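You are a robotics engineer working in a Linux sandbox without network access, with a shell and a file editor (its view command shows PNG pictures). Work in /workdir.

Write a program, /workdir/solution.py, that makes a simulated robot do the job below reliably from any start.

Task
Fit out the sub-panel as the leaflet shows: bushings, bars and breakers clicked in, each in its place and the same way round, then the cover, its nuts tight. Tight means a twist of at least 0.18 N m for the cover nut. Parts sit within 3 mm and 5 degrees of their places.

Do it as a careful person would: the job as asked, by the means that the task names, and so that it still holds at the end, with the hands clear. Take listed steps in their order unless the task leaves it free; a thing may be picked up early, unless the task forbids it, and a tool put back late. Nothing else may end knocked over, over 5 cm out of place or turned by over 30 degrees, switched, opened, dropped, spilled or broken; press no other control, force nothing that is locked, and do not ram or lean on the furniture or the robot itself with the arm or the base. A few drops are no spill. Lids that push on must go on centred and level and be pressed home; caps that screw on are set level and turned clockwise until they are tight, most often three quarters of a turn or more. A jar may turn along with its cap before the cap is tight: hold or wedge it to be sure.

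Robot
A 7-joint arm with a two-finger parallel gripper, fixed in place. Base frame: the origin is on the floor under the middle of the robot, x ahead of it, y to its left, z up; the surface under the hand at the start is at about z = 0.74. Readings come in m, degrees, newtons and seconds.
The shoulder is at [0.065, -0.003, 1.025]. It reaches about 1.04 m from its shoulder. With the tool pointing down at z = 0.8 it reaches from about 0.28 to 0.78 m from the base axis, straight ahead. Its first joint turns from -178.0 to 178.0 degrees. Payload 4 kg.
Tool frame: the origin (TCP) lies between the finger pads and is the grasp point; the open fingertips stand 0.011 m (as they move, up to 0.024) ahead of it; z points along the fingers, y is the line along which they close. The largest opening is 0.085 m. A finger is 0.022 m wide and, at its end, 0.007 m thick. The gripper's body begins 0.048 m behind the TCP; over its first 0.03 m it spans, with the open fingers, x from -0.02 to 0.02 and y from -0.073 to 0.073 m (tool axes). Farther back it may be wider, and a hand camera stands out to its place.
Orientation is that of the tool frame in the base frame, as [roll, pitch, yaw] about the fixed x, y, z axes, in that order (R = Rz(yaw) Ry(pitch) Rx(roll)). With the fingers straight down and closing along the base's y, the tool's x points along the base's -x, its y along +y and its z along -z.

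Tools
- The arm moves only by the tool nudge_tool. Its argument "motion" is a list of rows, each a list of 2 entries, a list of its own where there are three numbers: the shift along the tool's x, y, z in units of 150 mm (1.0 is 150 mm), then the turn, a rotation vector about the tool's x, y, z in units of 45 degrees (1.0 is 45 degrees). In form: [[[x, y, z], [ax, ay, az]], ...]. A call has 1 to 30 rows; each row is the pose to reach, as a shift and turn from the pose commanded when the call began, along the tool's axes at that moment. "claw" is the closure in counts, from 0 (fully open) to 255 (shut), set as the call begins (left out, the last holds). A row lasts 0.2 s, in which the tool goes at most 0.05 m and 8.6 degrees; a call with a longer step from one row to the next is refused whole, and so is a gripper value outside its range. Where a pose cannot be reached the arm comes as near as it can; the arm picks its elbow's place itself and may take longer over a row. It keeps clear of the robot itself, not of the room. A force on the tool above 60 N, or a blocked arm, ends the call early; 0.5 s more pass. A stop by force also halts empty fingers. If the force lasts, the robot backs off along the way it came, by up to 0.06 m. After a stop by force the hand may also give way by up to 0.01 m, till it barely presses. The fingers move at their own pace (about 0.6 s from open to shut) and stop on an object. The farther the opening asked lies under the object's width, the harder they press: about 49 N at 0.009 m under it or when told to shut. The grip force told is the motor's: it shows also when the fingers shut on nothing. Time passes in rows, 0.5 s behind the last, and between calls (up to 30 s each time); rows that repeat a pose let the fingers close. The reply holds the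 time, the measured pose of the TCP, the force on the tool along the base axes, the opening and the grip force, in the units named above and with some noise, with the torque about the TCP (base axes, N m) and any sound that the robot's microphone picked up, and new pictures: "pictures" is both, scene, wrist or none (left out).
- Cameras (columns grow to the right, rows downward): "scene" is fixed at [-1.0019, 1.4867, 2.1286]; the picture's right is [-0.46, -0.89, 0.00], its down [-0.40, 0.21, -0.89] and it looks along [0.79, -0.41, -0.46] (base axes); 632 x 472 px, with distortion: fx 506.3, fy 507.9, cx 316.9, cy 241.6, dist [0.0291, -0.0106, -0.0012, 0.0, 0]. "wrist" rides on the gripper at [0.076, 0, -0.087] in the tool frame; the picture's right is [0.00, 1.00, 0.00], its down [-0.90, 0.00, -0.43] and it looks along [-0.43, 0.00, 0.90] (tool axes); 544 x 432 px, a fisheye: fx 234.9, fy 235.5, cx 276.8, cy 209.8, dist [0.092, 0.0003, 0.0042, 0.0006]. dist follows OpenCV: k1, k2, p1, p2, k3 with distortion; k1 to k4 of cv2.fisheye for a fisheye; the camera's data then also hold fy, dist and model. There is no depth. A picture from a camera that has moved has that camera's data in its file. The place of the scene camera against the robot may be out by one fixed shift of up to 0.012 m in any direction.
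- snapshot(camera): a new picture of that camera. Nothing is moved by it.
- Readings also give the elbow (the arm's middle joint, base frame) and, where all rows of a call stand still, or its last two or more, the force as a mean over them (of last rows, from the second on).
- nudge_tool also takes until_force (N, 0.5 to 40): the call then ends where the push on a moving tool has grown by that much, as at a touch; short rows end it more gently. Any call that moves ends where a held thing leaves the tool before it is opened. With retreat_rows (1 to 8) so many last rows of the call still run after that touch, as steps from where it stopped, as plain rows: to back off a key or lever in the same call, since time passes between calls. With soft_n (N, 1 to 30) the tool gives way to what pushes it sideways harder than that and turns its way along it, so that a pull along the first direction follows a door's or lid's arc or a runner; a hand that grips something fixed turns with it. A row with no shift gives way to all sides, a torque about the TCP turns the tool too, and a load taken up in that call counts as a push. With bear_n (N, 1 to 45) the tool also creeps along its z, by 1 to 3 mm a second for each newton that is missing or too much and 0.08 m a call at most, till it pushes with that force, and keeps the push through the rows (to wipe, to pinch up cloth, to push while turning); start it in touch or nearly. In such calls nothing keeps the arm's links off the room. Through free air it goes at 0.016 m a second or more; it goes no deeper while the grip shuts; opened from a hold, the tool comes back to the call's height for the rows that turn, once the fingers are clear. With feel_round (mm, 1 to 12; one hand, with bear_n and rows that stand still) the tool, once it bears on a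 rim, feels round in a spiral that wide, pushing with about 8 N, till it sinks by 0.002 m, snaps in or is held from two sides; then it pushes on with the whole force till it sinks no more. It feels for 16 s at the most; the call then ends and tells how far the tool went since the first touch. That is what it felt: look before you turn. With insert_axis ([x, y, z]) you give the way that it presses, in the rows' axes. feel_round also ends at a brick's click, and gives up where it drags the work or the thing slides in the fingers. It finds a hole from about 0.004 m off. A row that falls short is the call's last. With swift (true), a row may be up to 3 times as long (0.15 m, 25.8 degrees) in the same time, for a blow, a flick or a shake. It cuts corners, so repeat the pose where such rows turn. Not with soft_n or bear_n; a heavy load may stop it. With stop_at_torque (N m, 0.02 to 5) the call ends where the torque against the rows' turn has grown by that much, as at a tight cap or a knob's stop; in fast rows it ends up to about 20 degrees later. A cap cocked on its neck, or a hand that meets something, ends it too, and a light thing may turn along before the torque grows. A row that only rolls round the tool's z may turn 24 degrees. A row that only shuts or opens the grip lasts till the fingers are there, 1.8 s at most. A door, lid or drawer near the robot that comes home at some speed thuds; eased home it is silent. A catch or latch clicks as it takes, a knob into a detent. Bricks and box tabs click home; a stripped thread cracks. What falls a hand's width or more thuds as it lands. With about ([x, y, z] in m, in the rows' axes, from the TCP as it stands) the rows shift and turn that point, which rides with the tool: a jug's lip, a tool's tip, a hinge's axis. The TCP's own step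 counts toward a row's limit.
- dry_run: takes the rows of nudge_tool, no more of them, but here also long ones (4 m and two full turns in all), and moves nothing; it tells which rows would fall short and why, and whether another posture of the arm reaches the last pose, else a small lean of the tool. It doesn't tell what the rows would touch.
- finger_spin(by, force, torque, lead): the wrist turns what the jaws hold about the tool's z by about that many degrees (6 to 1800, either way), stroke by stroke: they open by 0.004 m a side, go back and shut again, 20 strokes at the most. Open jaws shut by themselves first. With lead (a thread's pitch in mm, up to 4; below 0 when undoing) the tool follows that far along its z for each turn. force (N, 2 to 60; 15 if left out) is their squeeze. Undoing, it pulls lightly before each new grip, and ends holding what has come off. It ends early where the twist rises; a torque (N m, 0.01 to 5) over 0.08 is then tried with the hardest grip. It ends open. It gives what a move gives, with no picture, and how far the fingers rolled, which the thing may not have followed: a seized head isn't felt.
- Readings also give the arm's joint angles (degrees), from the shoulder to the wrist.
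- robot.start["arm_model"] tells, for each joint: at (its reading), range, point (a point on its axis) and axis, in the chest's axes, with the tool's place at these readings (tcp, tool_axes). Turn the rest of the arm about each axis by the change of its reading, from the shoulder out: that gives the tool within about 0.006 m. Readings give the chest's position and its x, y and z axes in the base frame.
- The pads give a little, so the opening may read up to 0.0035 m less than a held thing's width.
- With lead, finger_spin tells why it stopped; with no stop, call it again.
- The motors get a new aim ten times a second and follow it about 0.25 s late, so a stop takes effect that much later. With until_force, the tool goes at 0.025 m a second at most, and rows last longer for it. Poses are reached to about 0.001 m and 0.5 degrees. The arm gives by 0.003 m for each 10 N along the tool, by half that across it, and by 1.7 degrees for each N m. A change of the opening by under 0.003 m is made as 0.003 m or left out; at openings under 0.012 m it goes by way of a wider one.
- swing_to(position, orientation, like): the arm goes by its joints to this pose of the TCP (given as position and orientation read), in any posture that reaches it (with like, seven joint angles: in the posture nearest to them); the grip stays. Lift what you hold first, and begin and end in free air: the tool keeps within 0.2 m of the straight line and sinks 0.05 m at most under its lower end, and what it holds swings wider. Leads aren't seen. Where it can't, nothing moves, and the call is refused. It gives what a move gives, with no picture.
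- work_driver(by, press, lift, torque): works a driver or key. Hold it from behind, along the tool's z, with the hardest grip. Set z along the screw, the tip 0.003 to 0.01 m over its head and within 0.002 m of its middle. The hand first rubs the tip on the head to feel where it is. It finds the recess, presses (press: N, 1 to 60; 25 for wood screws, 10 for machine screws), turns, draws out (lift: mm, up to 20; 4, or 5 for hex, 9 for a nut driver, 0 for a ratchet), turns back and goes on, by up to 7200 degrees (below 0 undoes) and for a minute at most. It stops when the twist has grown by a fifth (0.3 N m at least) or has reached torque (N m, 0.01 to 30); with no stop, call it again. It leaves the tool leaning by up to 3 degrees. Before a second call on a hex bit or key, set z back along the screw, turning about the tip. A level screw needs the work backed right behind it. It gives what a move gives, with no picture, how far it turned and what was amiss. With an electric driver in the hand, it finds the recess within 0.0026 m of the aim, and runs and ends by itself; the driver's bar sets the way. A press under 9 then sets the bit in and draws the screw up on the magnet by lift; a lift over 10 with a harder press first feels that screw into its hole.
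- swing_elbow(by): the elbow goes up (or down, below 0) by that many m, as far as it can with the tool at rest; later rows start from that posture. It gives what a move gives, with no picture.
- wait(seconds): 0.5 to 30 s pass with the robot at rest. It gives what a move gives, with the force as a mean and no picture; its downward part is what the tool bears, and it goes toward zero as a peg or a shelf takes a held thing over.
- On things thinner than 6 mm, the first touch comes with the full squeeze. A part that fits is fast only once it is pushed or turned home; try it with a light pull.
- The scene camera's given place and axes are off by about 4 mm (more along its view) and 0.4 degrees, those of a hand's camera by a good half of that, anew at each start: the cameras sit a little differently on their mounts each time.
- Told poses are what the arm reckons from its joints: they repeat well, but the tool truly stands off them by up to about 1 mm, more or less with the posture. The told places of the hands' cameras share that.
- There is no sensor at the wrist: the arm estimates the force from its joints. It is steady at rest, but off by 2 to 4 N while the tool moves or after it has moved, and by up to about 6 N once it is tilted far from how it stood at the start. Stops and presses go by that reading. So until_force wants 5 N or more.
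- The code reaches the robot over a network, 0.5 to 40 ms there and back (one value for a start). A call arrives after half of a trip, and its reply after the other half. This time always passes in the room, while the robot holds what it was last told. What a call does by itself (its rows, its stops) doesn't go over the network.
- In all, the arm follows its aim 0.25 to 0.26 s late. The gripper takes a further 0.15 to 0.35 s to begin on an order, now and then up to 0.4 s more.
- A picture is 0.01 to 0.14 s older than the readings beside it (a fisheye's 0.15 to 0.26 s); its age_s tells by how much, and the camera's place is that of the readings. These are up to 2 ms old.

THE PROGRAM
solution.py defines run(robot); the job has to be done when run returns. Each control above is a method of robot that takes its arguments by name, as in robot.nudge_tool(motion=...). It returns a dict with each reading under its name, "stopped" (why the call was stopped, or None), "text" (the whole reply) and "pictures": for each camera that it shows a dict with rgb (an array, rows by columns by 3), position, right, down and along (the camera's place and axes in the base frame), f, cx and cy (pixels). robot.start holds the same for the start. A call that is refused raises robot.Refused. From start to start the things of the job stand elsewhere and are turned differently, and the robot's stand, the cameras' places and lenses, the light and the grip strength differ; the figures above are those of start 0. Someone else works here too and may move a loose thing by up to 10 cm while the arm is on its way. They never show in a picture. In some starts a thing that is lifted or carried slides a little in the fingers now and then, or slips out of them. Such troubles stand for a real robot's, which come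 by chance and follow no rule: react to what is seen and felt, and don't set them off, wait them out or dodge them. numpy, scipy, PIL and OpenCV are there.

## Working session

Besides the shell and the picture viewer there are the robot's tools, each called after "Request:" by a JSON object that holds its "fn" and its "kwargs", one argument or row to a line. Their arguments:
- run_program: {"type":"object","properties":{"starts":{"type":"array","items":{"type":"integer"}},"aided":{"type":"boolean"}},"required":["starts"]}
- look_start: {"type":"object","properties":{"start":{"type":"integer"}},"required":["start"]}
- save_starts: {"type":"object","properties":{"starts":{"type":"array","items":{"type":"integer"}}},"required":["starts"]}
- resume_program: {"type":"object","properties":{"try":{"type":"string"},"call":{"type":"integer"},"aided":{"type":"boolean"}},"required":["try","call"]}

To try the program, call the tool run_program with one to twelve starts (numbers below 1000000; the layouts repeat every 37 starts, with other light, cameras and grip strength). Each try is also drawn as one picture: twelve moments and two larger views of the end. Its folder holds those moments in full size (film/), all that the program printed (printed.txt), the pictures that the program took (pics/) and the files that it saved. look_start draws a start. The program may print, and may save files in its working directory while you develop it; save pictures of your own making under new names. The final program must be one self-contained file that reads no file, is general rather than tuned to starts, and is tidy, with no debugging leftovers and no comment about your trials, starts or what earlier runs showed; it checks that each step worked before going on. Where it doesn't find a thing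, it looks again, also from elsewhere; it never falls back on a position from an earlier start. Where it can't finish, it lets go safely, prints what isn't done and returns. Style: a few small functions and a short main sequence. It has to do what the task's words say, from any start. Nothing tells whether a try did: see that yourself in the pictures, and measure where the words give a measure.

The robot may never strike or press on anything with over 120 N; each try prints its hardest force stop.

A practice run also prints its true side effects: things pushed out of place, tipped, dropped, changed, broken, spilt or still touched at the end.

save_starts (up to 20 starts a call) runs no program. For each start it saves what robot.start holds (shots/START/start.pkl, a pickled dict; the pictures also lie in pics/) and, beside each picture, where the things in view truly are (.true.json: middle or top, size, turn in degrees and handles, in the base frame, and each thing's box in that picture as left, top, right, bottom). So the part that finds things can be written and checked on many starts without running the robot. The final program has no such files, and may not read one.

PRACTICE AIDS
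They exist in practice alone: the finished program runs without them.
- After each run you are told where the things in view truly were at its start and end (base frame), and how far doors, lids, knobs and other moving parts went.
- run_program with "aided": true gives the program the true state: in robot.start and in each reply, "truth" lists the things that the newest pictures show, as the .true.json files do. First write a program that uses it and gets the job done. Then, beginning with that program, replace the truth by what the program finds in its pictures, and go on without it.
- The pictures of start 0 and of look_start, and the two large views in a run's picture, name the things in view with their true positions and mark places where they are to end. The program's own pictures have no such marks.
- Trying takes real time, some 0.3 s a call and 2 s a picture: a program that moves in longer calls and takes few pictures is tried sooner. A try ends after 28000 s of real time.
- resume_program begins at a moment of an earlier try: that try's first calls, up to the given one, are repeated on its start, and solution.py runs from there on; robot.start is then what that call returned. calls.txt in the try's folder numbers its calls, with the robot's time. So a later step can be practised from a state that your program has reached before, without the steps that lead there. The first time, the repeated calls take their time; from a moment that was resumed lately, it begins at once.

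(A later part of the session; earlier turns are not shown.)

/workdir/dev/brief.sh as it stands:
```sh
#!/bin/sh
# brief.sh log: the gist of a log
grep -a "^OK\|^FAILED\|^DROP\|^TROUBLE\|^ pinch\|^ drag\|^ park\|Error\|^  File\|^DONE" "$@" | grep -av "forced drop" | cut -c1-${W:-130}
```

Request:
{"fn": "run_program", "kwargs": {
  "starts": [9,10,11,12,13,15,16,17,18,19,21,24]
}}

```text
start 9: the program ran to its end; ended at 1959 s after 782 calls; force stops 0; side effects: none; picture: runs/022_start9/film.png
truly, at the start (base frame, m): sub-panel can middle [0.451, 0.47, 0.781], turned 44.0 degrees; panel cover middle [0.23, 0.678, 0.769], turned -20.0 degrees; double breaker middle [0.573, 0.216, 0.787], turned -45.0 degrees; lighting breaker middle [0.665, 0.276, 0.787], turned -45.0 degrees; cover nut middle [-0.018, 0.641, 0.747], turned -149.0 degrees; arc fault breaker middle [0.591, 0.349, 0.787], turned -45.0 degrees; outlet breaker middle [0.738, 0.202, 0.787], turned -45.0 degrees; lighting breaker middle [0.52, 0.27, 0.787], turned -45.0 degrees; cable bushing middle [0.555, 0.102, 0.759], turned 28.0 degrees; outlet breaker middle [0.628, 0.313, 0.787], turned -45.0 degrees; arc fault breaker middle [0.701, 0.239, 0.787], turned -45.0 degrees; ground bar middle [0.632, 0.115, 0.752], turned -48.0 degrees; neutral bar middle [0.663, 0.164, 0.756], turned -45.0 degrees; cable bushing middle [0.435, 0.183, 0.76], turned -142.0 degrees; cable bushing middle [0.783, 0.313, 0.753], turned 143.0 degrees; cover nut middle [0.032, 0.605, 0.753], turned -156.0 degrees
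truly, at the end (base frame, m): sub-panel can middle [0.452, 0.47, 0.781], turned 44.0 degrees; panel cover middle [0.452, 0.47, 0.821], turned 44.0 degrees; double breaker middle [0.573, 0.216, 0.787], turned -45.0 degrees; lighting breaker middle [0.665, 0.276, 0.787], turned -45.0 degrees; cover nut middle [0.309, 0.462, 0.819], turned 149.0 degrees; arc fault breaker middle [0.591, 0.349, 0.787], turned -45.0 degrees; outlet breaker middle [0.738, 0.202, 0.787], turned -45.0 degrees; lighting breaker middle [0.52, 0.27, 0.787], turned -45.0 degrees; cable bushing middle [0.555, 0.102, 0.759], turned 28.0 degrees; outlet breaker middle [0.628, 0.313, 0.787], turned -45.0 degrees; arc fault breaker middle [0.701, 0.239, 0.787], turned -45.0 degrees; ground bar middle [0.632, 0.115, 0.752], turned -48.0 degrees; neutral bar middle [0.663, 0.164, 0.756], turned -45.0 degrees; cable bushing middle [0.435, 0.183, 0.76], turned -142.0 degrees; cable bushing middle [0.783, 0.313, 0.753], turned 143.0 degrees; cover nut middle [0.279, 0.485, 0.753], turned -136.0 degrees

start 10: the program ran to its end; ended at 2605 s after 1043 calls; force stops 0; side effects: none; picture: runs/022_start10/film.png
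truly, at the start (base frame, m): sub-panel can middle [0.438, 0.467, 0.781], turned -52.0 degrees; panel cover middle [0.196, 0.644, 0.769], turned -48.0 degrees; double breaker middle [0.573, 0.216, 0.787], turned -45.0 degrees; lighting breaker middle [0.665, 0.276, 0.787], turned -45.0 degrees; cover nut middle [0.005, 0.615, 0.753], turned -116.0 degrees; arc fault breaker middle [0.591, 0.349, 0.787], turned -45.0 degrees; outlet breaker middle [0.765, 0.133, 0.756], turned -45.0 degrees; lighting breaker middle [0.52, 0.269, 0.787], turned -45.0 degrees; cable bushing middle [0.618, 0.064, 0.76], turned -128.0 degrees; outlet breaker middle [0.628, 0.313, 0.787], turned -45.0 degrees; arc fault breaker middle [0.778, 0.302, 0.752], turned 41.0 degrees; ground bar middle [0.624, 0.125, 0.756], turned -45.0 degrees; neutral bar middle [0.663, 0.164, 0.756], turned -45.0 degrees; cable bushing middle [0.493, 0.166, 0.759], turned 47.0 degrees; cable bushing middle [0.534, 0.099, 0.759], turned -79.0 degrees; cover nut middle [0.104, 0.519, 0.753], turned -48.0 degrees
truly, at the end (base frame, m): sub-panel can middle [0.437, 0.466, 0.781], turned -51.0 degrees; panel cover middle [0.436, 0.466, 0.821], turned -51.0 degrees; double breaker middle [0.573, 0.216, 0.787], turned -45.0 degrees; lighting breaker middle [0.665, 0.276, 0.787], turned -45.0 degrees; cover nut middle [0.297, 0.492, 0.819], turned -141.0 degrees; arc fault breaker middle [0.591, 0.349, 0.787], turned -45.0 degrees; outlet breaker middle [0.765, 0.133, 0.756], turned -45.0 degrees; lighting breaker middle [0.52, 0.269, 0.787], turned -45.0 degrees; cable bushing middle [0.618, 0.064, 0.76], turned -128.0 degrees; outlet breaker middle [0.628, 0.313, 0.787], turned -45.0 degrees; arc fault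 breaker middle [0.778, 0.302, 0.752], turned 41.0 degrees; ground bar middle [0.624, 0.125, 0.756], turned -45.0 degrees; neutral bar middle [0.663, 0.164, 0.756], turned -45.0 degrees; cable bushing middle [0.493, 0.166, 0.759], turned 47.0 degrees; cable bushing middle [0.534, 0.099, 0.759], turned -79.0 degrees; cover nut middle [0.432, 0.324, 0.819], turned -162.0 degrees

start 11: the program ran to its end; ended at 2454 s after 866 calls; force stops 0; side effects: none; picture: runs/022_start11/film.png
truly, at the start (base frame, m): sub-panel can middle [0.628, 0.033, 0.781], turned 93.0 degrees; panel cover middle [0.637, 0.353, 0.767], turned 92.0 degrees; double breaker middle [0.727, -0.296, 0.765], turned -68.0 degrees; lighting breaker middle [0.613, -0.27, 0.787], turned -90.0 degrees; cover nut middle [0.411, 0.437, 0.753], turned -90.0 degrees; arc fault breaker middle [0.614, -0.166, 0.787], turned -90.0 degrees; outlet breaker middle [0.464, -0.44, 0.756], turned -90.0 degrees; lighting breaker middle [0.506, -0.227, 0.787], turned -104.0 degrees; cable bushing middle [0.409, -0.348, 0.764], turned -91.0 degrees; outlet breaker middle [0.632, -0.442, 0.756], turned -92.0 degrees; arc fault breaker middle [0.612, -0.322, 0.787], turned -90.0 degrees; ground bar middle [0.477, -0.347, 0.756], turned -90.0 degrees; neutral bar middle [0.532, -0.347, 0.756], turned -90.0 degrees; cable bushing middle [0.445, -0.194, 0.759], turned -103.0 degrees; cable bushing middle [0.41, -0.268, 0.764], turned -91.0 degrees; cover nut middle [0.411, 0.317, 0.753], turned -90.0 degrees
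truly, at the end (base frame, m): sub-panel can middle [0.632, 0.051, 0.781], turned 89.0 degrees; panel cover middle [0.592, 0.029, 0.824], turned 71.0 degrees; double breaker middle [0.727, -0.296, 0.765], turned -68.0 degrees; lighting breaker middle [0.613, -0.27, 0.787], turned -90.0 degrees; arc fault breaker middle [0.614, -0.166, 0.787], turned -90.0 degrees; outlet breaker middle [0.464, -0.44, 0.756], turned -90.0 degrees; lighting breaker middle [0.506, -0.227, 0.787], turned -104.0 degrees; cable bushing middle [0.409, -0.348, 0.764], turned -91.0 degrees; outlet breaker middle [0.632, -0.442, 0.756], turned -92.0 degrees; arc fault breaker middle [0.612, -0.322, 0.787], turned -90.0 degrees; ground bar middle [0.477, -0.347, 0.756], turned -90.0 degrees; neutral bar middle [0.532, -0.347, 0.756], turned -90.0 degrees; cable bushing middle [0.445, -0.194, 0.759], turned -103.0 degrees; cable bushing middle [0.41, -0.268, 0.764], turned -91.0 degrees; cover nut middle [0.474, 0.345, 0.753], turned 168.0 degrees; cover nut middle [0.411, 0.257, 0.753], turned -90.0 degrees

start 12: the program ran to its end; ended at 2844 s after 1087 calls; force stops 0; side effects: none; picture: runs/022_start12/film.png
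truly, at the start (base frame, m): sub-panel can middle [0.613, 0.152, 0.781], turned -89.0 degrees; panel cover middle [0.589, 0.504, 0.766], turned 4.0 degrees; double breaker middle [0.719, -0.177, 0.765], turned -26.0 degrees; lighting breaker middle [0.615, -0.125, 0.787], turned -90.0 degrees; cover nut middle [0.394, 0.618, 0.747], turned 96.0 degrees; arc fault breaker middle [0.615, -0.021, 0.787], turned -90.0 degrees; outlet breaker middle [0.403, -0.32, 0.752], turned -24.0 degrees; lighting breaker middle [0.508, -0.027, 0.787], turned -90.0 degrees; cable bushing middle [0.428, -0.182, 0.759], turned 49.0 degrees; outlet breaker middle [0.541, -0.293, 0.756], turned -86.0 degrees; arc fault breaker middle [0.615, -0.177, 0.787], turned -90.0 degrees; ground bar middle [0.48, -0.203, 0.756], turned -90.0 degrees; neutral bar middle [0.533, -0.161, 0.752], turned -41.0 degrees; cable bushing middle [0.395, -0.018, 0.759], turned -99.0 degrees; cable bushing middle [0.412, -0.125, 0.764], turned -90.0 degrees; cover nut middle [0.407, 0.424, 0.753], turned -94.0 degrees
truly, at the end (base frame, m): sub-panel can middle [0.612, 0.152, 0.781], turned -90.0 degrees; panel cover middle [0.612, 0.152, 0.821], turned -90.0 degrees; double breaker middle [0.719, -0.177, 0.765], turned -26.0 degrees; lighting breaker middle [0.615, -0.125, 0.787], turned -90.0 degrees; cover nut middle [0.52, 0.043, 0.819], turned -88.0 degrees; arc fault breaker middle [0.615, -0.021, 0.787], turned -90.0 degrees; outlet breaker middle [0.403, -0.32, 0.752], turned -24.0 degrees; lighting breaker middle [0.508, -0.027, 0.787], turned -90.0 degrees; cable bushing middle [0.428, -0.182, 0.759], turned 49.0 degrees; outlet breaker middle [0.755, -0.058, 0.752], turned 30.0 degrees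; arc fault breaker middle [0.615, -0.177, 0.787], turned -90.0 degrees; ground bar middle [0.48, -0.203, 0.756], turned -90.0 degrees; neutral bar middle [0.533, -0.161, 0.752], turned -41.0 degrees; cable bushing middle [0.395, -0.018, 0.759], turned -99.0 degrees; cable bushing middle [0.412, -0.125, 0.764], turned -90.0 degrees; cover nut middle [0.706, 0.045, 0.819], turned 93.0 degrees

start 13: the program ran to its end; ended at 2732 s after 1080 calls; force stops 0; side effects: none; picture: runs/022_start13/film.png
truly, at the start (base frame, m): sub-panel can middle [0.61, 0.02, 0.781], turned -90.0 degrees; panel cover middle [0.595, 0.33, 0.769], turned 30.0 degrees; double breaker middle [0.508, -0.253, 0.787], turned -90.0 degrees; lighting breaker middle [0.74, -0.339, 0.752], turned 173.0 degrees; cover nut middle [0.41, 0.426, 0.753], turned 30.0 degrees; arc fault breaker middle [0.615, -0.171, 0.787], turned -90.0 degrees; outlet breaker middle [0.616, -0.453, 0.752], turned 87.0 degrees; lighting breaker middle [0.508, -0.177, 0.787], turned -90.0 degrees; cable bushing middle [0.412, -0.355, 0.764], turned -90.0 degrees; outlet breaker middle [0.615, -0.223, 0.787], turned -90.0 degrees; arc fault breaker middle [0.615, -0.327, 0.787], turned -90.0 degrees; ground bar middle [0.488, -0.369, 0.752], turned -28.0 degrees; neutral bar middle [0.712, -0.249, 0.746], turned 39.0 degrees; cable bushing middle [0.412, -0.195, 0.764], turned -90.0 degrees; cable bushing middle [0.419, -0.308, 0.759], turned 61.0 degrees; cover nut middle [0.403, 0.285, 0.753], turned -90.0 degrees
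truly, at the end (base frame, m):

start 15: the program ran to its end; ended at 3237 s after 1203 calls; force stops 0; side effects: none; picture: runs/022_start15/film.png
truly, at the start (base frame, m): sub-panel can middle [0.602, 0.159, 0.781], turned -89.0 degrees; panel cover middle [0.608, 0.444, 0.769], turned 14.0 degrees; double breaker middle [0.508, -0.103, 0.787], turned -90.0 degrees; lighting breaker middle [0.712, -0.09, 0.752], turned -94.0 degrees; cover nut middle [0.404, 0.581, 0.754], turned 37.0 degrees; arc fault breaker middle [0.615, -0.021, 0.787], turned -90.0 degrees; outlet breaker middle [0.621, -0.299, 0.78], turned -108.0 degrees; lighting breaker middle [0.508, -0.027, 0.787], turned -90.0 degrees; cable bushing middle [0.412, -0.205, 0.764], turned -90.0 degrees; outlet breaker middle [0.615, -0.073, 0.787], turned -90.0 degrees; arc fault breaker middle [0.615, -0.177, 0.787], turned -90.0 degrees; ground bar middle [0.48, -0.203, 0.756], turned -90.0 degrees; neutral bar middle [0.535, -0.203, 0.756], turned -90.0 degrees; cable bushing middle [0.421, -0.075, 0.76], turned 62.0 degrees; cable bushing middle [0.412, -0.125, 0.764], turned -90.0 degrees; cover nut middle [0.482, 0.619, 0.747], turned 170.0 degrees
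truly, at the end (base frame, m): sub-panel can middle [0.603, 0.159, 0.781], turned -89.0 degrees; panel cover middle [0.608, 0.444, 0.769], turned 14.0 degrees; double breaker middle [0.415, 0.085, 0.78], turned 59.0 degrees; lighting breaker middle [0.754, -0.063, 0.752], turned 30.0 degrees; cover nut middle [0.404, 0.581, 0.754], turned 37.0 degrees; arc fault breaker middle [0.428, -0.348, 0.78], turned 0.0 degrees; outlet breaker middle [0.621, -0.299, 0.78], turned -108.0 degrees; lighting breaker middle [0.462, 0.294, 0.779], turned -5.0 degrees; cable bushing middle [0.527, 0.098, 0.771], turned -12.0 degrees; outlet breaker middle [0.411, 0.209, 0.78], turned 0.0 degrees; arc fault breaker middle [0.615, -0.178, 0.787], turned -90.0 degrees; ground bar middle [0.671, 0.113, 0.78], turned -89.0 degrees; neutral bar middle [0.67, 0.209, 0.78], turned -89.0 degrees; cable bushing middle [0.526, 0.158, 0.771], turned -171.0 degrees; cable bushing middle [0.525, 0.218, 0.771], turned 8.0 degrees; cover nut middle [0.482, 0.619, 0.747], turned 170.0 degrees

start 16: the program ran to its end; ended at 2610 s after 913 calls; force stops 0; side effects: none; picture: runs/022_start16/film.png
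truly, at the start (base frame, m): sub-panel can middle [0.614, 0.126, 0.781], turned -93.0 degrees; panel cover middle [0.598, 0.441, 0.769], turned -14.0 degrees; double breaker middle [0.502, -0.149, 0.787], turned -93.0 degrees; lighting breaker middle [0.608, -0.176, 0.787], turned -93.0 degrees; cover nut middle [0.397, 0.57, 0.747], turned -121.0 degrees; arc fault breaker middle [0.613, -0.072, 0.787], turned -93.0 degrees; outlet breaker middle [0.616, -0.342, 0.756], turned -93.0 degrees; lighting breaker middle [0.506, -0.073, 0.787], turned -93.0 degrees; cable bushing middle [0.463, -0.229, 0.759], turned 23.0 degrees; outlet breaker middle [0.61, -0.124, 0.787], turned -93.0 degrees; arc fault breaker middle [0.605, -0.228, 0.787], turned -93.0 degrees; ground bar middle [0.721, -0.237, 0.746], turned -84.0 degrees; neutral bar middle [0.407, -0.278, 0.752], turned -174.0 degrees; cable bushing middle [0.4, -0.12, 0.761], turned -161.0 degrees; cable bushing middle [0.391, -0.2, 0.759], turned -122.0 degrees; cover nut middle [0.409, 0.389, 0.753], turned -85.0 degrees
truly, at the end (base frame, m): sub-panel can middle [0.613, 0.126, 0.781], turned -93.0 degrees; panel cover middle [0.598, 0.441, 0.769], turned -14.0 degrees; double breaker middle [0.502, -0.149, 0.787], turned -93.0 degrees; lighting breaker middle [0.608, -0.176, 0.787], turned -93.0 degrees; cover nut middle [0.397, 0.57, 0.747], turned -121.0 degrees; arc fault breaker middle [0.613, -0.072, 0.787], turned -93.0 degrees; outlet breaker middle [0.616, -0.342, 0.756], turned -93.0 degrees; lighting breaker middle [0.506, -0.073, 0.787], turned -93.0 degrees; cable bushing middle [0.533, 0.07, 0.771], turned 89.0 degrees; outlet breaker middle [0.61, -0.124, 0.787], turned -93.0 degrees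; arc fault breaker middle [0.605, -0.228, 0.787], turned -93.0 degrees; ground bar middle [0.679, 0.075, 0.78], turned 87.0 degrees; neutral bar middle [0.407, -0.278, 0.752], turned -174.0 degrees; cable bushing middle [0.536, 0.13, 0.771], turned 141.0 degrees; cable bushing middle [0.391, -0.2, 0.759], turned -122.0 degrees; cover nut middle [0.409, 0.389, 0.753], turned -85.0 degrees

start 17: the program ran to its end; ended at 2303 s after 766 calls; force stops 0; side effects: none; picture: runs/022_start17/film.png
truly, at the start (base frame, m): sub-panel can middle [0.61, 0.12, 0.781], turned -90.0 degrees; panel cover middle [0.599, 0.502, 0.768], turned -106.0 degrees; double breaker middle [0.508, -0.156, 0.787], turned -89.0 degrees; lighting breaker middle [0.711, -0.226, 0.756], turned -20.0 degrees; cover nut middle [0.4, 0.506, 0.753], turned -89.0 degrees; arc fault breaker middle [0.614, -0.073, 0.787], turned -89.0 degrees; outlet breaker middle [0.607, -0.343, 0.756], turned -90.0 degrees; lighting breaker middle [0.507, -0.08, 0.787], turned -89.0 degrees; cable bushing middle [0.472, -0.277, 0.759], turned -92.0 degrees; outlet breaker middle [0.474, -0.362, 0.752], turned 23.0 degrees; arc fault breaker middle [0.623, -0.209, 0.786], turned 158.0 degrees; ground bar middle [0.478, -0.225, 0.752], turned -30.0 degrees; neutral bar middle [0.536, -0.256, 0.756], turned -89.0 degrees; cable bushing middle [0.412, -0.099, 0.764], turned -89.0 degrees; cable bushing middle [0.412, -0.221, 0.759], turned 20.0 degrees; cover nut middle [0.42, 0.563, 0.75], turned -147.0 degrees
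truly, at the end (base frame, m): sub-panel can middle [0.61, 0.119, 0.781], turned -90.0 degrees; panel cover middle [0.599, 0.502, 0.768], turned -106.0 degrees; double breaker middle [0.508, -0.156, 0.787], turned -89.0 degrees; lighting breaker middle [0.711, -0.226, 0.756], turned -20.0 degrees; cover nut middle [0.4, 0.506, 0.753], turned -89.0 degrees; arc fault breaker middle [0.614, -0.073, 0.787], turned -89.0 degrees; outlet breaker middle [0.607, -0.343, 0.756], turned -90.0 degrees; lighting breaker middle [0.507, -0.08, 0.787], turned -89.0 degrees; cable bushing middle [0.533, 0.179, 0.771], turned 135.0 degrees; outlet breaker middle [0.474, -0.362, 0.752], turned 23.0 degrees; arc fault breaker middle [0.623, -0.209, 0.786], turned 158.0 degrees; ground bar middle [0.478, -0.225, 0.752], turned -30.0 degrees; neutral bar middle [0.536, -0.256, 0.756], turned -89.0 degrees; cable bushing middle [0.446, -0.066, 0.759], turned -56.0 degrees; cable bushing middle [0.548, 0.021, 0.756], turned -5.0 degrees; cover nut middle [0.42, 0.563, 0.75], turned -147.0 degrees

start 18: the program ran to its end; ended at 2624 s after 926 calls; force stops 0; side effects: none; picture: runs/022_start18/film.png
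truly, at the start (base frame, m): sub-panel can middle [0.633, 0.113, 0.781], turned 9.0 degrees; panel cover middle [0.645, 0.39, 0.769], turned -5.0 degrees; double breaker middle [0.558, -0.153, 0.787], turned -90.0 degrees; lighting breaker middle [0.776, -0.246, 0.752], turned 94.0 degrees; cover nut middle [0.446, 0.394, 0.753], turned -96.0 degrees; arc fault breaker middle [0.665, -0.071, 0.787], turned -90.0 degrees; outlet breaker middle [0.665, -0.279, 0.787], turned -90.0 degrees; lighting breaker middle [0.549, -0.372, 0.752], turned 79.0 degrees; cable bushing middle [0.439, -0.232, 0.76], turned -11.0 degrees; outlet breaker middle [0.665, -0.123, 0.787], turned -90.0 degrees; arc fault breaker middle [0.665, -0.227, 0.787], turned -90.0 degrees; ground bar middle [0.53, -0.253, 0.756], turned -90.0 degrees; neutral bar middle [0.585, -0.253, 0.756], turned -90.0 degrees; cable bushing middle [0.462, -0.095, 0.764], turned -90.0 degrees; cable bushing middle [0.734, -0.145, 0.757], turned 97.0 degrees; cover nut middle [0.439, 0.45, 0.753], turned -62.0 degrees
truly, at the end (base frame, m): sub-panel can middle [0.634, 0.114, 0.781], turned 9.0 degrees; panel cover middle [0.645, 0.39, 0.769], turned -5.0 degrees; double breaker middle [0.558, 0.102, 0.793], turned 9.0 degrees; lighting breaker middle [0.71, 0.062, 0.774], turned -144.0 degrees; cover nut middle [0.446, 0.394, 0.753], turned -96.0 degrees; arc fault breaker middle [0.621, 0.112, 0.793], turned 9.0 degrees; outlet breaker middle [0.729, 0.162, 0.802], turned 9.0 degrees; lighting breaker middle [0.596, 0.108, 0.793], turned 9.0 degrees; cable bushing middle [0.439, -0.232, 0.76], turned -12.0 degrees; outlet breaker middle [0.646, 0.115, 0.793], turned 9.0 degrees; arc fault breaker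 middle [1.064, -0.042, 0.752], turned 49.0 degrees; ground bar middle [0.671, 0.188, 0.78], turned -171.0 degrees; neutral bar middle [0.585, -0.253, 0.756], turned -90.0 degrees; cable bushing middle [0.586, 0.028, 0.771], turned -147.0 degrees; cable bushing middle [0.645, 0.037, 0.771], turned 85.0 degrees; cover nut middle [0.439, 0.45, 0.753], turned -62.0 degrees

start 19: the program ran to its end; ended at 2546 s after 919 calls; force stops 0; side effects: none; picture: runs/022_start19/film.png
truly, at the start (base frame, m): sub-panel can middle [0.713, 0.064, 0.781], turned -84.0 degrees; panel cover middle [0.671, 0.378, 0.769], turned 93.0 degrees; double breaker middle [0.608, -0.203, 0.787], turned -90.0 degrees; lighting breaker middle [0.817, -0.283, 0.752], turned -15.0 degrees; cover nut middle [0.517, 0.476, 0.753], turned -96.0 degrees; arc fault breaker middle [0.715, -0.121, 0.787], turned -90.0 degrees; outlet breaker middle [0.729, -0.398, 0.752], turned -117.0 degrees; lighting breaker middle [0.608, -0.127, 0.787], turned -90.0 degrees; cable bushing middle [0.804, -0.169, 0.753], turned -175.0 degrees; outlet breaker middle [0.715, -0.173, 0.787], turned -90.0 degrees; arc fault breaker middle [0.715, -0.277, 0.787], turned -90.0 degrees; ground bar middle [0.58, -0.303, 0.756], turned -90.0 degrees; neutral bar middle [0.635, -0.303, 0.756], turned -90.0 degrees; cable bushing middle [0.512, -0.145, 0.764], turned -90.0 degrees; cable bushing middle [0.525, -0.336, 0.759], turned 86.0 degrees; cover nut middle [0.503, 0.371, 0.753], turned -9.0 degrees
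truly, at the end (base frame, m): sub-panel can middle [0.706, 0.06, 0.781], turned -85.0 degrees; panel cover middle [0.671, 0.378, 0.769], turned 93.0 degrees; double breaker middle [0.7, 0.136, 0.793], turned -85.0 degrees; lighting breaker middle [0.703, 0.098, 0.793], turned -86.0 degrees; cover nut middle [0.517, 0.476, 0.753], turned -96.0 degrees; arc fault breaker middle [0.77, -0.121, 0.765], turned 180.0 degrees; outlet breaker middle [0.707, 0.047, 0.793], turned -85.0 degrees; lighting breaker middle [0.709, -0.021, 0.776], turned -85.0 degrees; cable bushing middle [0.804, -0.169, 0.753], turned -175.0 degrees; outlet breaker middle [0.65, 0.003, 0.805], turned -51.0 degrees; arc fault breaker middle [0.705, 0.073, 0.793], turned -85.0 degrees; ground bar middle [0.778, 0.018, 0.78], turned -85.0 degrees; neutral bar middle [0.635, -0.304, 0.756], turned -90.0 degrees; cable bushing middle [0.624, 0.113, 0.771], turned -61.0 degrees; cable bushing middle [0.63, 0.053, 0.771], turned -138.0 degrees; cover nut middle [0.503, 0.371, 0.753], turned -9.0 degrees

start 21: the program ran to its end; ended at 2538 s after 903 calls; force stops 0; side effects: none; picture: runs/022_start21/film.png
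truly, at the start (base frame, m): sub-panel can middle [0.532, 0.127, 0.781], turned 81.0 degrees; panel cover middle [0.549, 0.501, 0.767], turned 160.0 degrees; double breaker middle [0.458, -0.153, 0.787], turned -90.0 degrees; lighting breaker middle [0.565, -0.175, 0.787], turned -90.0 degrees; cover nut middle [0.344, 0.565, 0.747], turned 119.0 degrees; arc fault breaker middle [0.565, -0.071, 0.787], turned -90.0 degrees; outlet breaker middle [0.577, -0.344, 0.756], turned -102.0 degrees; lighting breaker middle [0.458, -0.077, 0.787], turned -90.0 degrees; cable bushing middle [0.343, -0.221, 0.759], turned 21.0 degrees; outlet breaker middle [0.458, -0.366, 0.752], turned -85.0 degrees; arc fault breaker middle [0.674, -0.215, 0.752], turned -167.0 degrees; ground bar middle [0.43, -0.253, 0.756], turned -90.0 degrees; neutral bar middle [0.567, -0.238, 0.752], turned 81.0 degrees; cable bushing middle [0.373, -0.126, 0.759], turned -167.0 degrees; cable bushing middle [0.653, -0.134, 0.753], turned 11.0 degrees; cover nut middle [0.353, 0.385, 0.753], turned -90.0 degrees
truly, at the end (base frame, m): sub-panel can middle [0.532, 0.127, 0.781], turned 81.0 degrees; panel cover middle [0.549, 0.501, 0.767], turned 160.0 degrees; double breaker middle [0.52, 0.052, 0.793], turned 81.0 degrees; lighting breaker middle [0.538, 0.164, 0.793], turned 80.0 degrees; cover nut middle [0.344, 0.565, 0.747], turned 119.0 degrees; arc fault breaker middle [0.516, -0.098, 0.768], turned -135.0 degrees; outlet breaker middle [0.748, 0.117, 0.775], turned 91.0 degrees; lighting breaker middle [0.526, 0.089, 0.793], turned 81.0 degrees; cable bushing middle [0.608, 0.114, 0.771], turned 71.0 degrees; outlet breaker middle [0.593, 0.086, 0.812], turned -111.0 degrees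; arc fault breaker middle [0.53, 0.114, 0.793], turned 81.0 degrees; ground bar middle [0.473, 0.185, 0.78], turned 81.0 degrees; neutral bar middle [0.566, -0.24, 0.752], turned 82.0 degrees; cable bushing middle [0.373, -0.126, 0.759], turned -167.0 degrees; cable bushing middle [0.598, 0.055, 0.771], turned 6.0 degrees; cover nut middle [0.353, 0.385, 0.753], turned -90.0 degrees

start 24: the program ran to its end; ended at 2453 s after 942 calls; force stops 0; side effects: none; picture: runs/022_start24/film.png
truly, at the start (base frame, m): sub-panel can middle [0.615, 0.02, 0.781], turned -82.0 degrees; panel cover middle [0.568, 0.439, 0.766], turned 99.0 degrees; double breaker middle [0.508, -0.253, 0.787], turned -90.0 degrees; lighting breaker middle [0.537, -0.363, 0.758], turned 115.0 degrees; cover nut middle [0.385, 0.441, 0.754], turned -109.0 degrees; arc fault breaker middle [0.615, -0.171, 0.787], turned -90.0 degrees; outlet breaker middle [0.602, -0.444, 0.756], turned -90.0 degrees; lighting breaker middle [0.508, -0.177, 0.787], turned -90.0 degrees; cable bushing middle [0.394, -0.325, 0.761], turned -7.0 degrees; outlet breaker middle [0.615, -0.223, 0.787], turned -90.0 degrees; arc fault breaker middle [0.621, -0.364, 0.786], turned -178.0 degrees; ground bar middle [0.48, -0.353, 0.756], turned -90.0 degrees; neutral bar middle [0.723, -0.34, 0.746], turned -70.0 degrees; cable bushing middle [0.43, -0.221, 0.759], turned 117.0 degrees; cable bushing middle [0.412, -0.275, 0.764], turned -90.0 degrees; cover nut middle [0.388, 0.286, 0.753], turned -171.0 degrees
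truly, at the end (base frame, m): sub-panel can middle [0.615, 0.02, 0.781], turned -82.0 degrees; panel cover middle [0.568, 0.439, 0.766], turned 99.0 degrees; double breaker middle [0.605, 0.095, 0.793], turned -82.0 degrees; lighting breaker middle [0.62, -0.018, 0.793], turned -83.0 degrees; cover nut middle [0.385, 0.441, 0.754], turned -109.0 degrees; arc fault breaker middle [0.627, -0.068, 0.793], turned -82.0 degrees; outlet breaker middle [0.624, -0.043, 0.793], turned -82.0 degrees; lighting breaker middle [0.61, 0.058, 0.793], turned -83.0 degrees; cable bushing middle [0.539, 0.01, 0.771], turned -73.0 degrees; outlet breaker middle [0.617, 0.007, 0.793], turned -83.0 degrees; arc fault breaker middle [0.613, 0.032, 0.793], turned -82.0 degrees; ground bar middle [0.689, -0.019, 0.78], turned -82.0 degrees; neutral bar middle [0.723, -0.34, 0.746], turned -70.0 degrees; cable bushing middle [0.43, -0.22, 0.759], turned 117.0 degrees; cable bushing middle [0.531, 0.069, 0.771], turned 110.0 degrees; cover nut middle [0.388, 0.286, 0.753], turned -171.0 degrees
```

```bash
cd /workdir; for s in 9 10 11 12; do echo "== $s"; W=110 dev/brief.sh runs/022_start$s/log.txt; done
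```

```text
== 9
DROP any cover call 60 [-3.0, 273.0, 107.0] 
DROP sink cover call 90 [-0.0, -0.0, 110.0] 
OK 12 real 1103 cpu 195
DROP any nut call 156 [-116.0, 221.0, 69.0] 
DROP can nut call 197 [-110.0, -62.0, 113.0] 
OK 13 real 2070 cpu 279
DROP can nut call 382 [-108.0, 93.0, 108.0] 
OK 14 real 2730 cpu 324
DROP can nut call 548 [39.0, 83.0, 113.0] 
OK 15 real 3434 cpu 364
 pinch inf 0
TROUBLE call 723: the nut cannot be reached
 pinch inf 0
TROUBLE call 756: the nut cannot be reached
 pinch inf 0
TROUBLE call 766: the nut cannot be reached
 pinch inf 0
TROUBLE call 776: the nut cannot be reached
FAILED 16 Trouble('the nut cannot be reached') 
== 10
DROP any cover call 62 [-288.0, -82.0, 88.0] 
DROP any cover call 90 [-287.0, -82.0, 73.0] 
OK 12 real 1043 cpu 158
DROP sink nut call 154 [-108.0, -93.0, 103.0] 
DROP can nut call 210 [-108.0, -93.0, 105.0] 
OK 13 real 1980 cpu 251
DROP sink nut call 362 [-108.0, 93.0, 108.0] 
OK 14 real 2724 cpu 298
DROP can nut call 537 [108.0, -93.0, 105.0] 
OK 15 real 3314 cpu 326
TROUBLE call 712: no nut was found
TROUBLE call 754: the nut is not where it was
FAILED 16 Trouble('too many moves were needed') 
== 11
DROP can cover call 67 [135.0, -42.0, 122.0] 
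 pinch 0.1 0.05999999865889549
TROUBLE call 93: the fingers did not close on the cover
TROUBLE call 104: the hand met something on its way down
DROP sink cover call 142 [0.0, -0.0, 111.0] 
 pinch 0.34 0.019999999552965164
 pinch 0.07 0.0
TROUBLE call 193: the fingers did not close on the cover
 pinch 0.56 0.019999999552965164
 pinch 4.05 0.019999999552965164
TROUBLE call 234: a part slipped out of the fingers
 pinch 0.12 0.019999999552965164
 pinch -0.04 0.019999999552965164
 pinch 0.39 0.019999999552965164
TROUBLE call 335: the can is not where it was
 pinch inf 0
 drag cover [25.98, -15.0, 0.0] 0.51
TROUBLE call 365: the hand met something on its way down
FAILED 12 Trouble('the hand met something on its way down') 
DROP can nut call 386 [135.0, -57.0, 113.0] thud
TROUBLE call 416: the nut is not where it was
TROUBLE call 433: the hand met something on its way down
 pinch 0.24 0.019999999552965164
TROUBLE call 453: the hand met something on its way down
TROUBLE call 472: the hand met something on its way down
TROUBLE call 490: the hand met something on its way down
FAILED 13 Trouble('the hand met something on its way down') 
TROUBLE call 507: the hand met something on its way down
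 pinch -0.51 0.029999999329447746
TROUBLE call 525: the fingers did not close on the nut
TROUBLE call 542: the hand met something on its way down
TROUBLE call 561: the hand met something on its way down
TROUBLE call 580: the hand met something on its way down
FAILED 14 Trouble('the hand met something on its way down') 
 pinch -0.53 0.029999999329447746
TROUBLE call 603: the hand met something on its way down
 pinch -0.54 0.019999999552965164
TROUBLE call 618: the nut is not where it was
 pinch -0.43 0.009999999776482582
TROUBLE call 638: a part slipped out of the fingers
TROUBLE call 660: the nut is not where it was
DROP sink nut call 680 [108.0, -93.0, 107.0] thud
TROUBLE call 744: the can is not where it was
TROUBLE call 778: the can is not where it was
TROUBLE call 814: the can is not where it was
TROUBLE call 848: the can is not where it was
FAILED 15 CanMoved('the can is not where it was') 
== 12
DROP can cover call 63 [-85.0, 30.0, 120.0] 
 pinch 0.13 0.07999999821186066
TROUBLE call 91: the fingers did not close on the cover
OK 12 real 1165 cpu 194
DROP can nut call 155 [-134.0, -104.0, 113.0] 
 pinch inf 0
TROUBLE call 179: the nut cannot be reached
 pinch inf 0
 drag nut [-14.49, 3.88, 0.0] 27.67
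DROP sink nut call 215 [-108.0, -93.0, 107.0] 
OK 13 real 2191 cpu 301
DROP can nut call 391 [-108.0, 93.0, 109.0] 
TROUBLE call 427: a part slipped out of the fingers
OK 14 real 3018 cpu 361
DROP can nut call 589 [-125.0, -75.0, 114.0] 
 park outlet breaker 1.09
OK 15 real 3884 cpu 426
 pinch 0.18 0.029999999329447746
TROUBLE call 921: the nut is not where it was
DROP can nut call 964 [-128.0, 9.0, 109.0] 
OK 16 real 5248 cpu 621
```

```bash
cd /workdir && for s in 13 15 16 17 18 19 21 24; do echo "== $s"; W=90 dev/brief.sh runs/022_start$s/log.txt | sed 's/TROUBLE call/T/; s/ real .*//; s/the hand met something on its way down/met/' | tr '\n' '|'; echo; done
```

```text
== 13
DROP any bushing call 63 [238.0, -106.0, 122.0] |DROP any bushing call 96 [197.0, -181.0, 92.0] |OK 0| park lighting breaker 0.37|DROP sink bushing call 245 [0.0, -77.0, 117.0] snap|OK 1| park double breaker 0.37|DROP can bushing call 406 [60.0, -77.0, 82.0] snap|DROP can bushing call 460 [66.0, -105.0, 114.0] snap| pinch -0.47 0.019999999552965164|T 494: the fingers did not close on the bushing| pinch -0.53 0.019999999552965164| pinch -0.58 0.029999999329447746|T 539: the fingers did not close on the bushing|T 553: the fingers did not close on the bushing| pinch -0.57 0.029999999329447746| pinch -0.57 0.029999999329447746| pinch -0.57 0.029999999329447746| pinch -0.58 0.029999999329447746|FAILED 2 Trouble('too many moves were needed') |T 680: met|T 703: met|T 743: met|DROP can ground bar call 794 [138.0, 42.0, 116.0] snap| park arc fault breaker 0.37|DROP any arc fault breaker call 829 [235.0, -13.0, 144.0] snap|T 842: the ground bar is not where it was|T 853: the ground bar is not where it was|T 864: the ground bar is not where it was|T 876: the ground bar is not where it was|FAILED 3 Trouble('the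 ground bar is not where it was') |T 887: the neutral bar is not where it was|T 901: a part slipped out of the fingers|T 902: a part slipped out of the fingers|DROP any neutral bar call 935 [191.0, 160.0, 58.0] snap|DROP any neutral bar call 964 [326.0, 0.0, 117.0] snap| park arc fault breaker 0.37|T 1023: met|T 1040: met|T 1057: met|T 1073: met|FAILED 4 Trouble('met') |
== 15
DROP sink bushing call 66 [-60.0, -77.0, 86.0] |DROP can bushing call 119 [137.0, -71.0, 123.0] |OK 0|DROP any bushing call 175 [242.0, -180.0, 116.0] snapthud| park arc fault breaker 0.37| park double breaker 0.37|OK 1| park lighting breaker 0.37|DROP any lighting breaker call 327 [55.0, -126.0, 142.0] snap| park outlet breaker 0.37| pinch -0.18 0.019999999552965164|T 376: the fingers did not close on the bushing|T 432: a part slipped out of the fingers|DROP sink bushing call 504 [60.0, -77.0, 81.0] snap|OK 2|DROP can ground bar call 594 [155.0, 40.0, 108.0] snap| park lighting breaker 1.26| pinch -0.4 0.07999999821186066|T 658: a part slipped out of the fingers| park lighting breaker 1.04|DROP can ground bar call 758 [-88.0, 8.0, 127.0] snap|T 816: a part slipped out of the fingers|OK 3|DROP can neutral bar call 911 [-48.0, 68.0, 84.0] snap|T 962: a part slipped out of the fingers|DROP any neutral bar call 994 [389.0, -105.0, 83.0] snap| park arc fault breaker 0.37| pinch -0.55 0.07999999821186066|T 1096: a part slipped out of the fingers|OK 4|
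== 16
DROP sink bushing call 96 [-60.0, -77.0, 100.0] | pinch inf 0| drag bushing [3.88, 14.49, 0.0] 2.28| pinch inf 0| drag bushing [3.88, 14.49, 0.0] 3.02| pinch inf 0| drag bushing [-0.0, -15.0, 0.0] 2.6| pinch inf 0| drag bushing [3.88, 14.49, 0.0] 0.8| pinch 0.86 0.029999999329447746|T 192: the fingers did not close on the bushing| pinch inf 0| drag bushing [30.0, 0.0, 0.0] 4.23| pinch inf 0| drag bushing [30.0, 0.0, 0.0] 14.69| pinch inf 0| drag bushing [7.5, -12.99, 0.0] 20.48| pinch inf 0| drag bushing [-0.0, -30.0, 0.0] 13.92| pinch inf 0| drag bushing [3.88, -14.49, 0.0] 14.18| pinch 0.49 0.029999999329447746|T 317: the bushing is not where it was|FAILED 0 Trouble('the bushing is not where it was') | pinch 0.18 0.029999999329447746|T 334: the fingers did not close on the bushing| pinch inf 0| drag bushing [7.5, -12.99, 0.0] 9.54| pinch inf 0| drag bushing [15.0, -25.98, 0.0] 8.73| pinch 0.62 0.029999999329447746|DROP sink bushing call 494 [0.0, -77.0, 116.0] |OK 1|DROP can bushing call 591 [60.0, -77.0, 87.0] snap|DROP can bushing call 648 [60.0, -77.0, 87.0] snap|OK 2|T 723: a part slipped out of the fingers|DROP any ground bar call 773 [315.0, 136.0, 85.0] snap|DROP sink ground bar call 834 [48.0, 68.0, 112.0] snap|T 867: a part slipped out of the fingers|OK 3|
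== 17
DROP any bushing call 66 [211.0, -190.0, 61.0] |DROP sink bushing call 132 [-60.0, -77.0, 107.0] | pinch -0.39 0.029999999329447746|T 162: the fingers did not close on the bushing|T 164: a part slipped out of the fingers| pinch -0.4 0.029999999329447746|OK 0|DROP can bushing call 316 [105.0, -53.0, 114.0] snap| pinch inf 0| drag bushing [28.98, 7.76, 0.0] 7.73| pinch inf 0| drag bushing [10.61, -10.61, 0.0] 4.5| pinch inf 0| drag bushing [15.0, 0.0, 0.0] 6.82| pinch inf 0| drag bushing [14.49, 3.88, 0.0] 7.33| pinch inf 0| drag bushing [-0.0, -15.0, 0.0] 1.02| pinch inf 0| drag bushing [14.49, -3.88, 0.0] 6.91| pinch inf 0| drag bushing [10.61, -10.61, 0.0] 3.83| pinch inf 0| drag bushing [3.88, 14.49, 0.0] 2.84| pinch inf 0| drag bushing [3.88, 14.49, 0.0] 3.15| pinch 0.38 0.029999999329447746|T 497: the fingers did not close on the bushing| pinch 4.5 0.029999999329447746|T 518: the fingers did not close on the bushing|FAILED 1 Trouble('the fingers did not close on the bushing') | pinch inf 0| drag bushing [3.88, -14.49, 0.0] 8.51| pinch inf 0| drag bushing [3.88, -14.49, 0.0] 0.83| pinch inf 0| drag bushing [3.88, 14.49, 0.0] 0.87| pinch 0.6 0.029999999329447746|T 590: met| pinch inf 0| drag bushing [3.88, 14.49, 0.0] 9.79| pinch inf 0| drag bushing [3.88, 14.49, 0.0] 0.92| pinch inf 0| drag bushing [0.0, 15.0, 0.0] 1.93| pinch 0.37 0.029999999329447746|T 653: the fingers did not close on the bushing| pinch inf 0| drag bushing [3.88, 14.49, 0.0] 7.93| pinch inf 0| drag bushing [0.0, 15.0, 0.0] 1.57| pinch inf 0| drag bushing [3.88, 14.49, 0.0] 1.19| pinch inf 0| drag bushing [3.88, 14.49, 0.0] 7.6| pinch inf 0| drag bushing [0.0, 15.0, 0.0] 1.52| pinch inf 0| drag bushing [3.88, 14.49, 0.0] 5.33|FAILED 2 Trouble('too many moves were needed') |
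== 18
OK 0|OK 1|OK 3|DROP sink double breaker call 189 [-76.0, 0.0, 121.0] snap|DROP can double breaker call 239 [-84.0, -155.0, 145.0] snap|OK 5|DROP any lighting breaker call 330 [-253.0, -478.0, 44.0] snap|OK 6|DROP any arc fault breaker call 385 [6.0, -242.0, 146.0] snap|OK 7|DROP can outlet breaker call 446 [33.0, -82.0, 156.0] snap|DROP any outlet breaker call 495 [-6.0, -241.0, 61.0] snap|OK 8|T 568: the lighting breaker is not where it was|DROP can lighting breaker call 605 [15.0, -112.0, 156.0] snap|T 717: no lighting breaker was found|T 783: no lighting breaker was found|FAILED 9 Trouble('no lighting breaker was found') |DROP can outlet breaker call 820 [60.0, -73.0, 136.0] snap|T 875: no outlet breaker was found|T 921: no outlet breaker was found|FAILED 10 Trouble('no outlet breaker was found') |
== 19
OK 0|T 120: the bushing is not where it was|OK 1|OK 3|DROP any double breaker call 203 [227.0, -110.0, 145.0] snapthud|DROP can double breaker call 258 [-14.0, -64.0, 151.0] snapthud|OK 5|DROP can lighting breaker call 354 [98.0, -57.0, 146.0] snap|OK 6|DROP can arc fault breaker call 515 [146.0, -9.0, 136.0] snap|OK 7|DROP can outlet breaker call 573 [168.0, -7.0, 136.0] snap|DROP any outlet breaker call 604 [477.0, -133.0, 52.0] snap|OK 8|T 671: no lighting breaker was found|T 717: no lighting breaker was found|FAILED 9 Trouble('no lighting breaker was found') |T 736: stopped in row 1: the arm was blocked (hand on something outside); the c|DROP can outlet breaker call 785 [61.0, -82.0, 152.0] snap|T 857: no outlet breaker was found|T 914: no outlet breaker was found|FAILED 10 Trouble('no outlet breaker was found') |
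== 21
OK 0|T 124: a part slipped out of the fingers|OK 1|OK 3|T 225: a part slipped out of the fingers|DROP can double breaker call 256 [-136.0, -3.0, 136.0] snap|DROP any double breaker call 296 [-234.0, -74.0, 153.0] snap|T 326: the double breaker is not where it was|T 345: the double breaker is not where it was|OK 5|DROP any lighting breaker call 431 [-218.0, 35.0, 112.0] snap|OK 6|DROP can arc fault breaker call 499 [-130.0, -53.0, 145.0] snap|OK 7|DROP can outlet breaker call 620 [-111.0, -55.0, 145.0] snap|T 651: the outlet breaker is not where it was|DROP can outlet breaker call 714 [-89.0, -139.0, 136.0] snap|T 784: no outlet breaker was found|T 831: no outlet breaker was found|FAILED 8 Trouble('no outlet breaker was found') |DROP any lighting breaker call 855 [-273.0, -157.0, 82.0] snap|OK 9|
== 24
OK 0|OK 1|OK 3|DROP any double breaker call 180 [256.0, -141.0, 90.0] snap|DROP any double breaker call 210 [172.0, -77.0, 145.0] snap|OK 5|DROP any lighting breaker call 285 [190.0, -134.0, 61.0] snap|OK 6|DROP can arc fault breaker call 342 [127.0, -7.0, 136.0] snap|T 390: a part slipped out of the fingers|OK 7|DROP sink outlet breaker call 471 [20.0, 0.0, 126.0] snap|DROP any outlet breaker call 525 [53.0, -171.0, 125.0] snapthud|OK 8|DROP any lighting breaker call 618 [367.0, -129.0, 55.0] snap|OK 9|DROP any outlet breaker call 725 [481.0, -193.0, 45.0] snap|OK 10|T 819: a part slipped out of the fingers|DROP can arc fault breaker call 875 [74.0, -90.0, 147.0] snap|OK 11|
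```

```bash
cd /workdir && sed -n '1,4p;60,64p' runs/022_start16/calls.txt | cut -c1-200; ls runs/022_start16/pics | grep png | head -12 | tr '\n' ' '; grep -c "wrist" runs/022_start16/calls.txt; ls runs/022_start16/pics | grep -c wrist.png; ls runs/022_start16 | grep -v pkl; for s in 15 16 21 24 12; do grep -a -B3 "slipped out" runs/022_start$s/log.txt | grep -av "^--\|TROUBLE" | cut -c1-140 | tail -9; echo; done
```

```text
1 1.2 s nudge_tool
2 8.8 s swing_to
3 9.5 s nudge_tool
4 11.9 s swing_to
60 217.8 s nudge_tool
61 218.5 s nudge_tool
62 238.3 s swing_elbow
63 244.4 s nudge_tool
64 245.2 s nudge_tool
000_scene.png 000_wrist.png 004_wrist.png 006_wrist.png 009_wrist.png 011_wrist.png 014_wrist.png 017_wrist.png 021_wrist.png 024_wrist.png 026_wrist.png 029_wrist.png 0
257
calls.txt
film
film.png
log.txt
pics
printed.txt
solution.py
  grip 12.0 12.0 [-0.2 -0.1 -0.2] [-0.   0.2  0.1]
  pull [-0.4, -0.4, -4.1] None
    ! 816  stopped in row 24: the held thing left the tool; the commanded pose is [-1.1, 2.6, -0.8]
  hover 0.51 [-0.9  0.   0. ] [ 0.  -0.  -0.6]
  grip 12.0 12.0 [-0.3 -0.3 -0.1] [0.1 0.  0.1]
    ! 962  stopped in row 1: the held thing left the tool; the commanded pose is  [-0.4, 2.1, -1.7]
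  hover 0.3 [-0.   0.2 -0. ] [-0.   0.  -0.3]
  grip 12.0 12.0 [ 0.   0.1 -0.2] [ 0.1 -0.   0. ]
    ! 1096 thud stopped in row 6: the held thing left the tool; the commanded pose is  [1.7, 0.6, -0.5]

  hover 0.55 [-0.7 -0.2  0. ] [ 0.  -0.   0.3]
  grip 74.8 75.0 [0.9 0.3 1.4] [-0.3 -0.3 -0.2]
    ! 723  stopped in row 13: the held thing left the tool; the commanded pose is [-1.0, -0.7, 1.3]
  grip 12.1 12.0 [-0.2 -0.7 -0.5] [-0.2 -0.1 -0.1]
  pull [-2.2, -0.7, -1.1] None
    ! 867  stopped in row 13: the held thing left the tool; the commanded pose is [-1.1, -1.6, 0.3]

  hover 0.31 [-0.6  0.  -0. ] [-0. -0. -0.]
  grip 24.0 23.4 [-0.1 -0.1 -0.1] [0.1 0.1 0.1]
    ! 124  stopped in row 6: the held thing left the tool; the commanded pose is  [-0.6, 1.0, 0.1]
  hover 0.2 [-0.  -0.5 -0.1] [-0.  -0.  -0.4]
  grip 42.0 42.0 [-0.3  0.1  0.1] [-0.3  0.1 -0.2]
    ! 225  stopped in row 3: the held thing left the tool; the commanded pose is  [-0.9, 1.0, -1.2]

  hold 0.36 0.47 [-1.2  0.3  5.3] [-0.2  1.  -0.2]
  can 0.5 [-0.1  0.3 -0.1] [0.1 0.1 0.1]
    ! 390  stopped in row 10: the held thing left the tool; the commanded pose is [0.4, -0.1, 1.8]
  hover 0.54 [ 0.8 -0.8 -0.1] [-0.  -0.  -0.1]
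  grip 75.1 75.0 [-0.1 -0.1  0.3] [-0.3  0.   0.1]
    ! 819  stopped in row 2: the held thing left the tool; the commanded pose is  [-1.1, 0.0, -1.2]

  grip 25.3 26.0 [ 0.3 -0.1 -0.2] [ 0.1 -0.   0.1]
  pull [0.7, 1.7, 0.3] None
    ! 427  stopped in row 17: the held thing left the tool; the commanded pose is [1.0, 0.8, -0.1]
```

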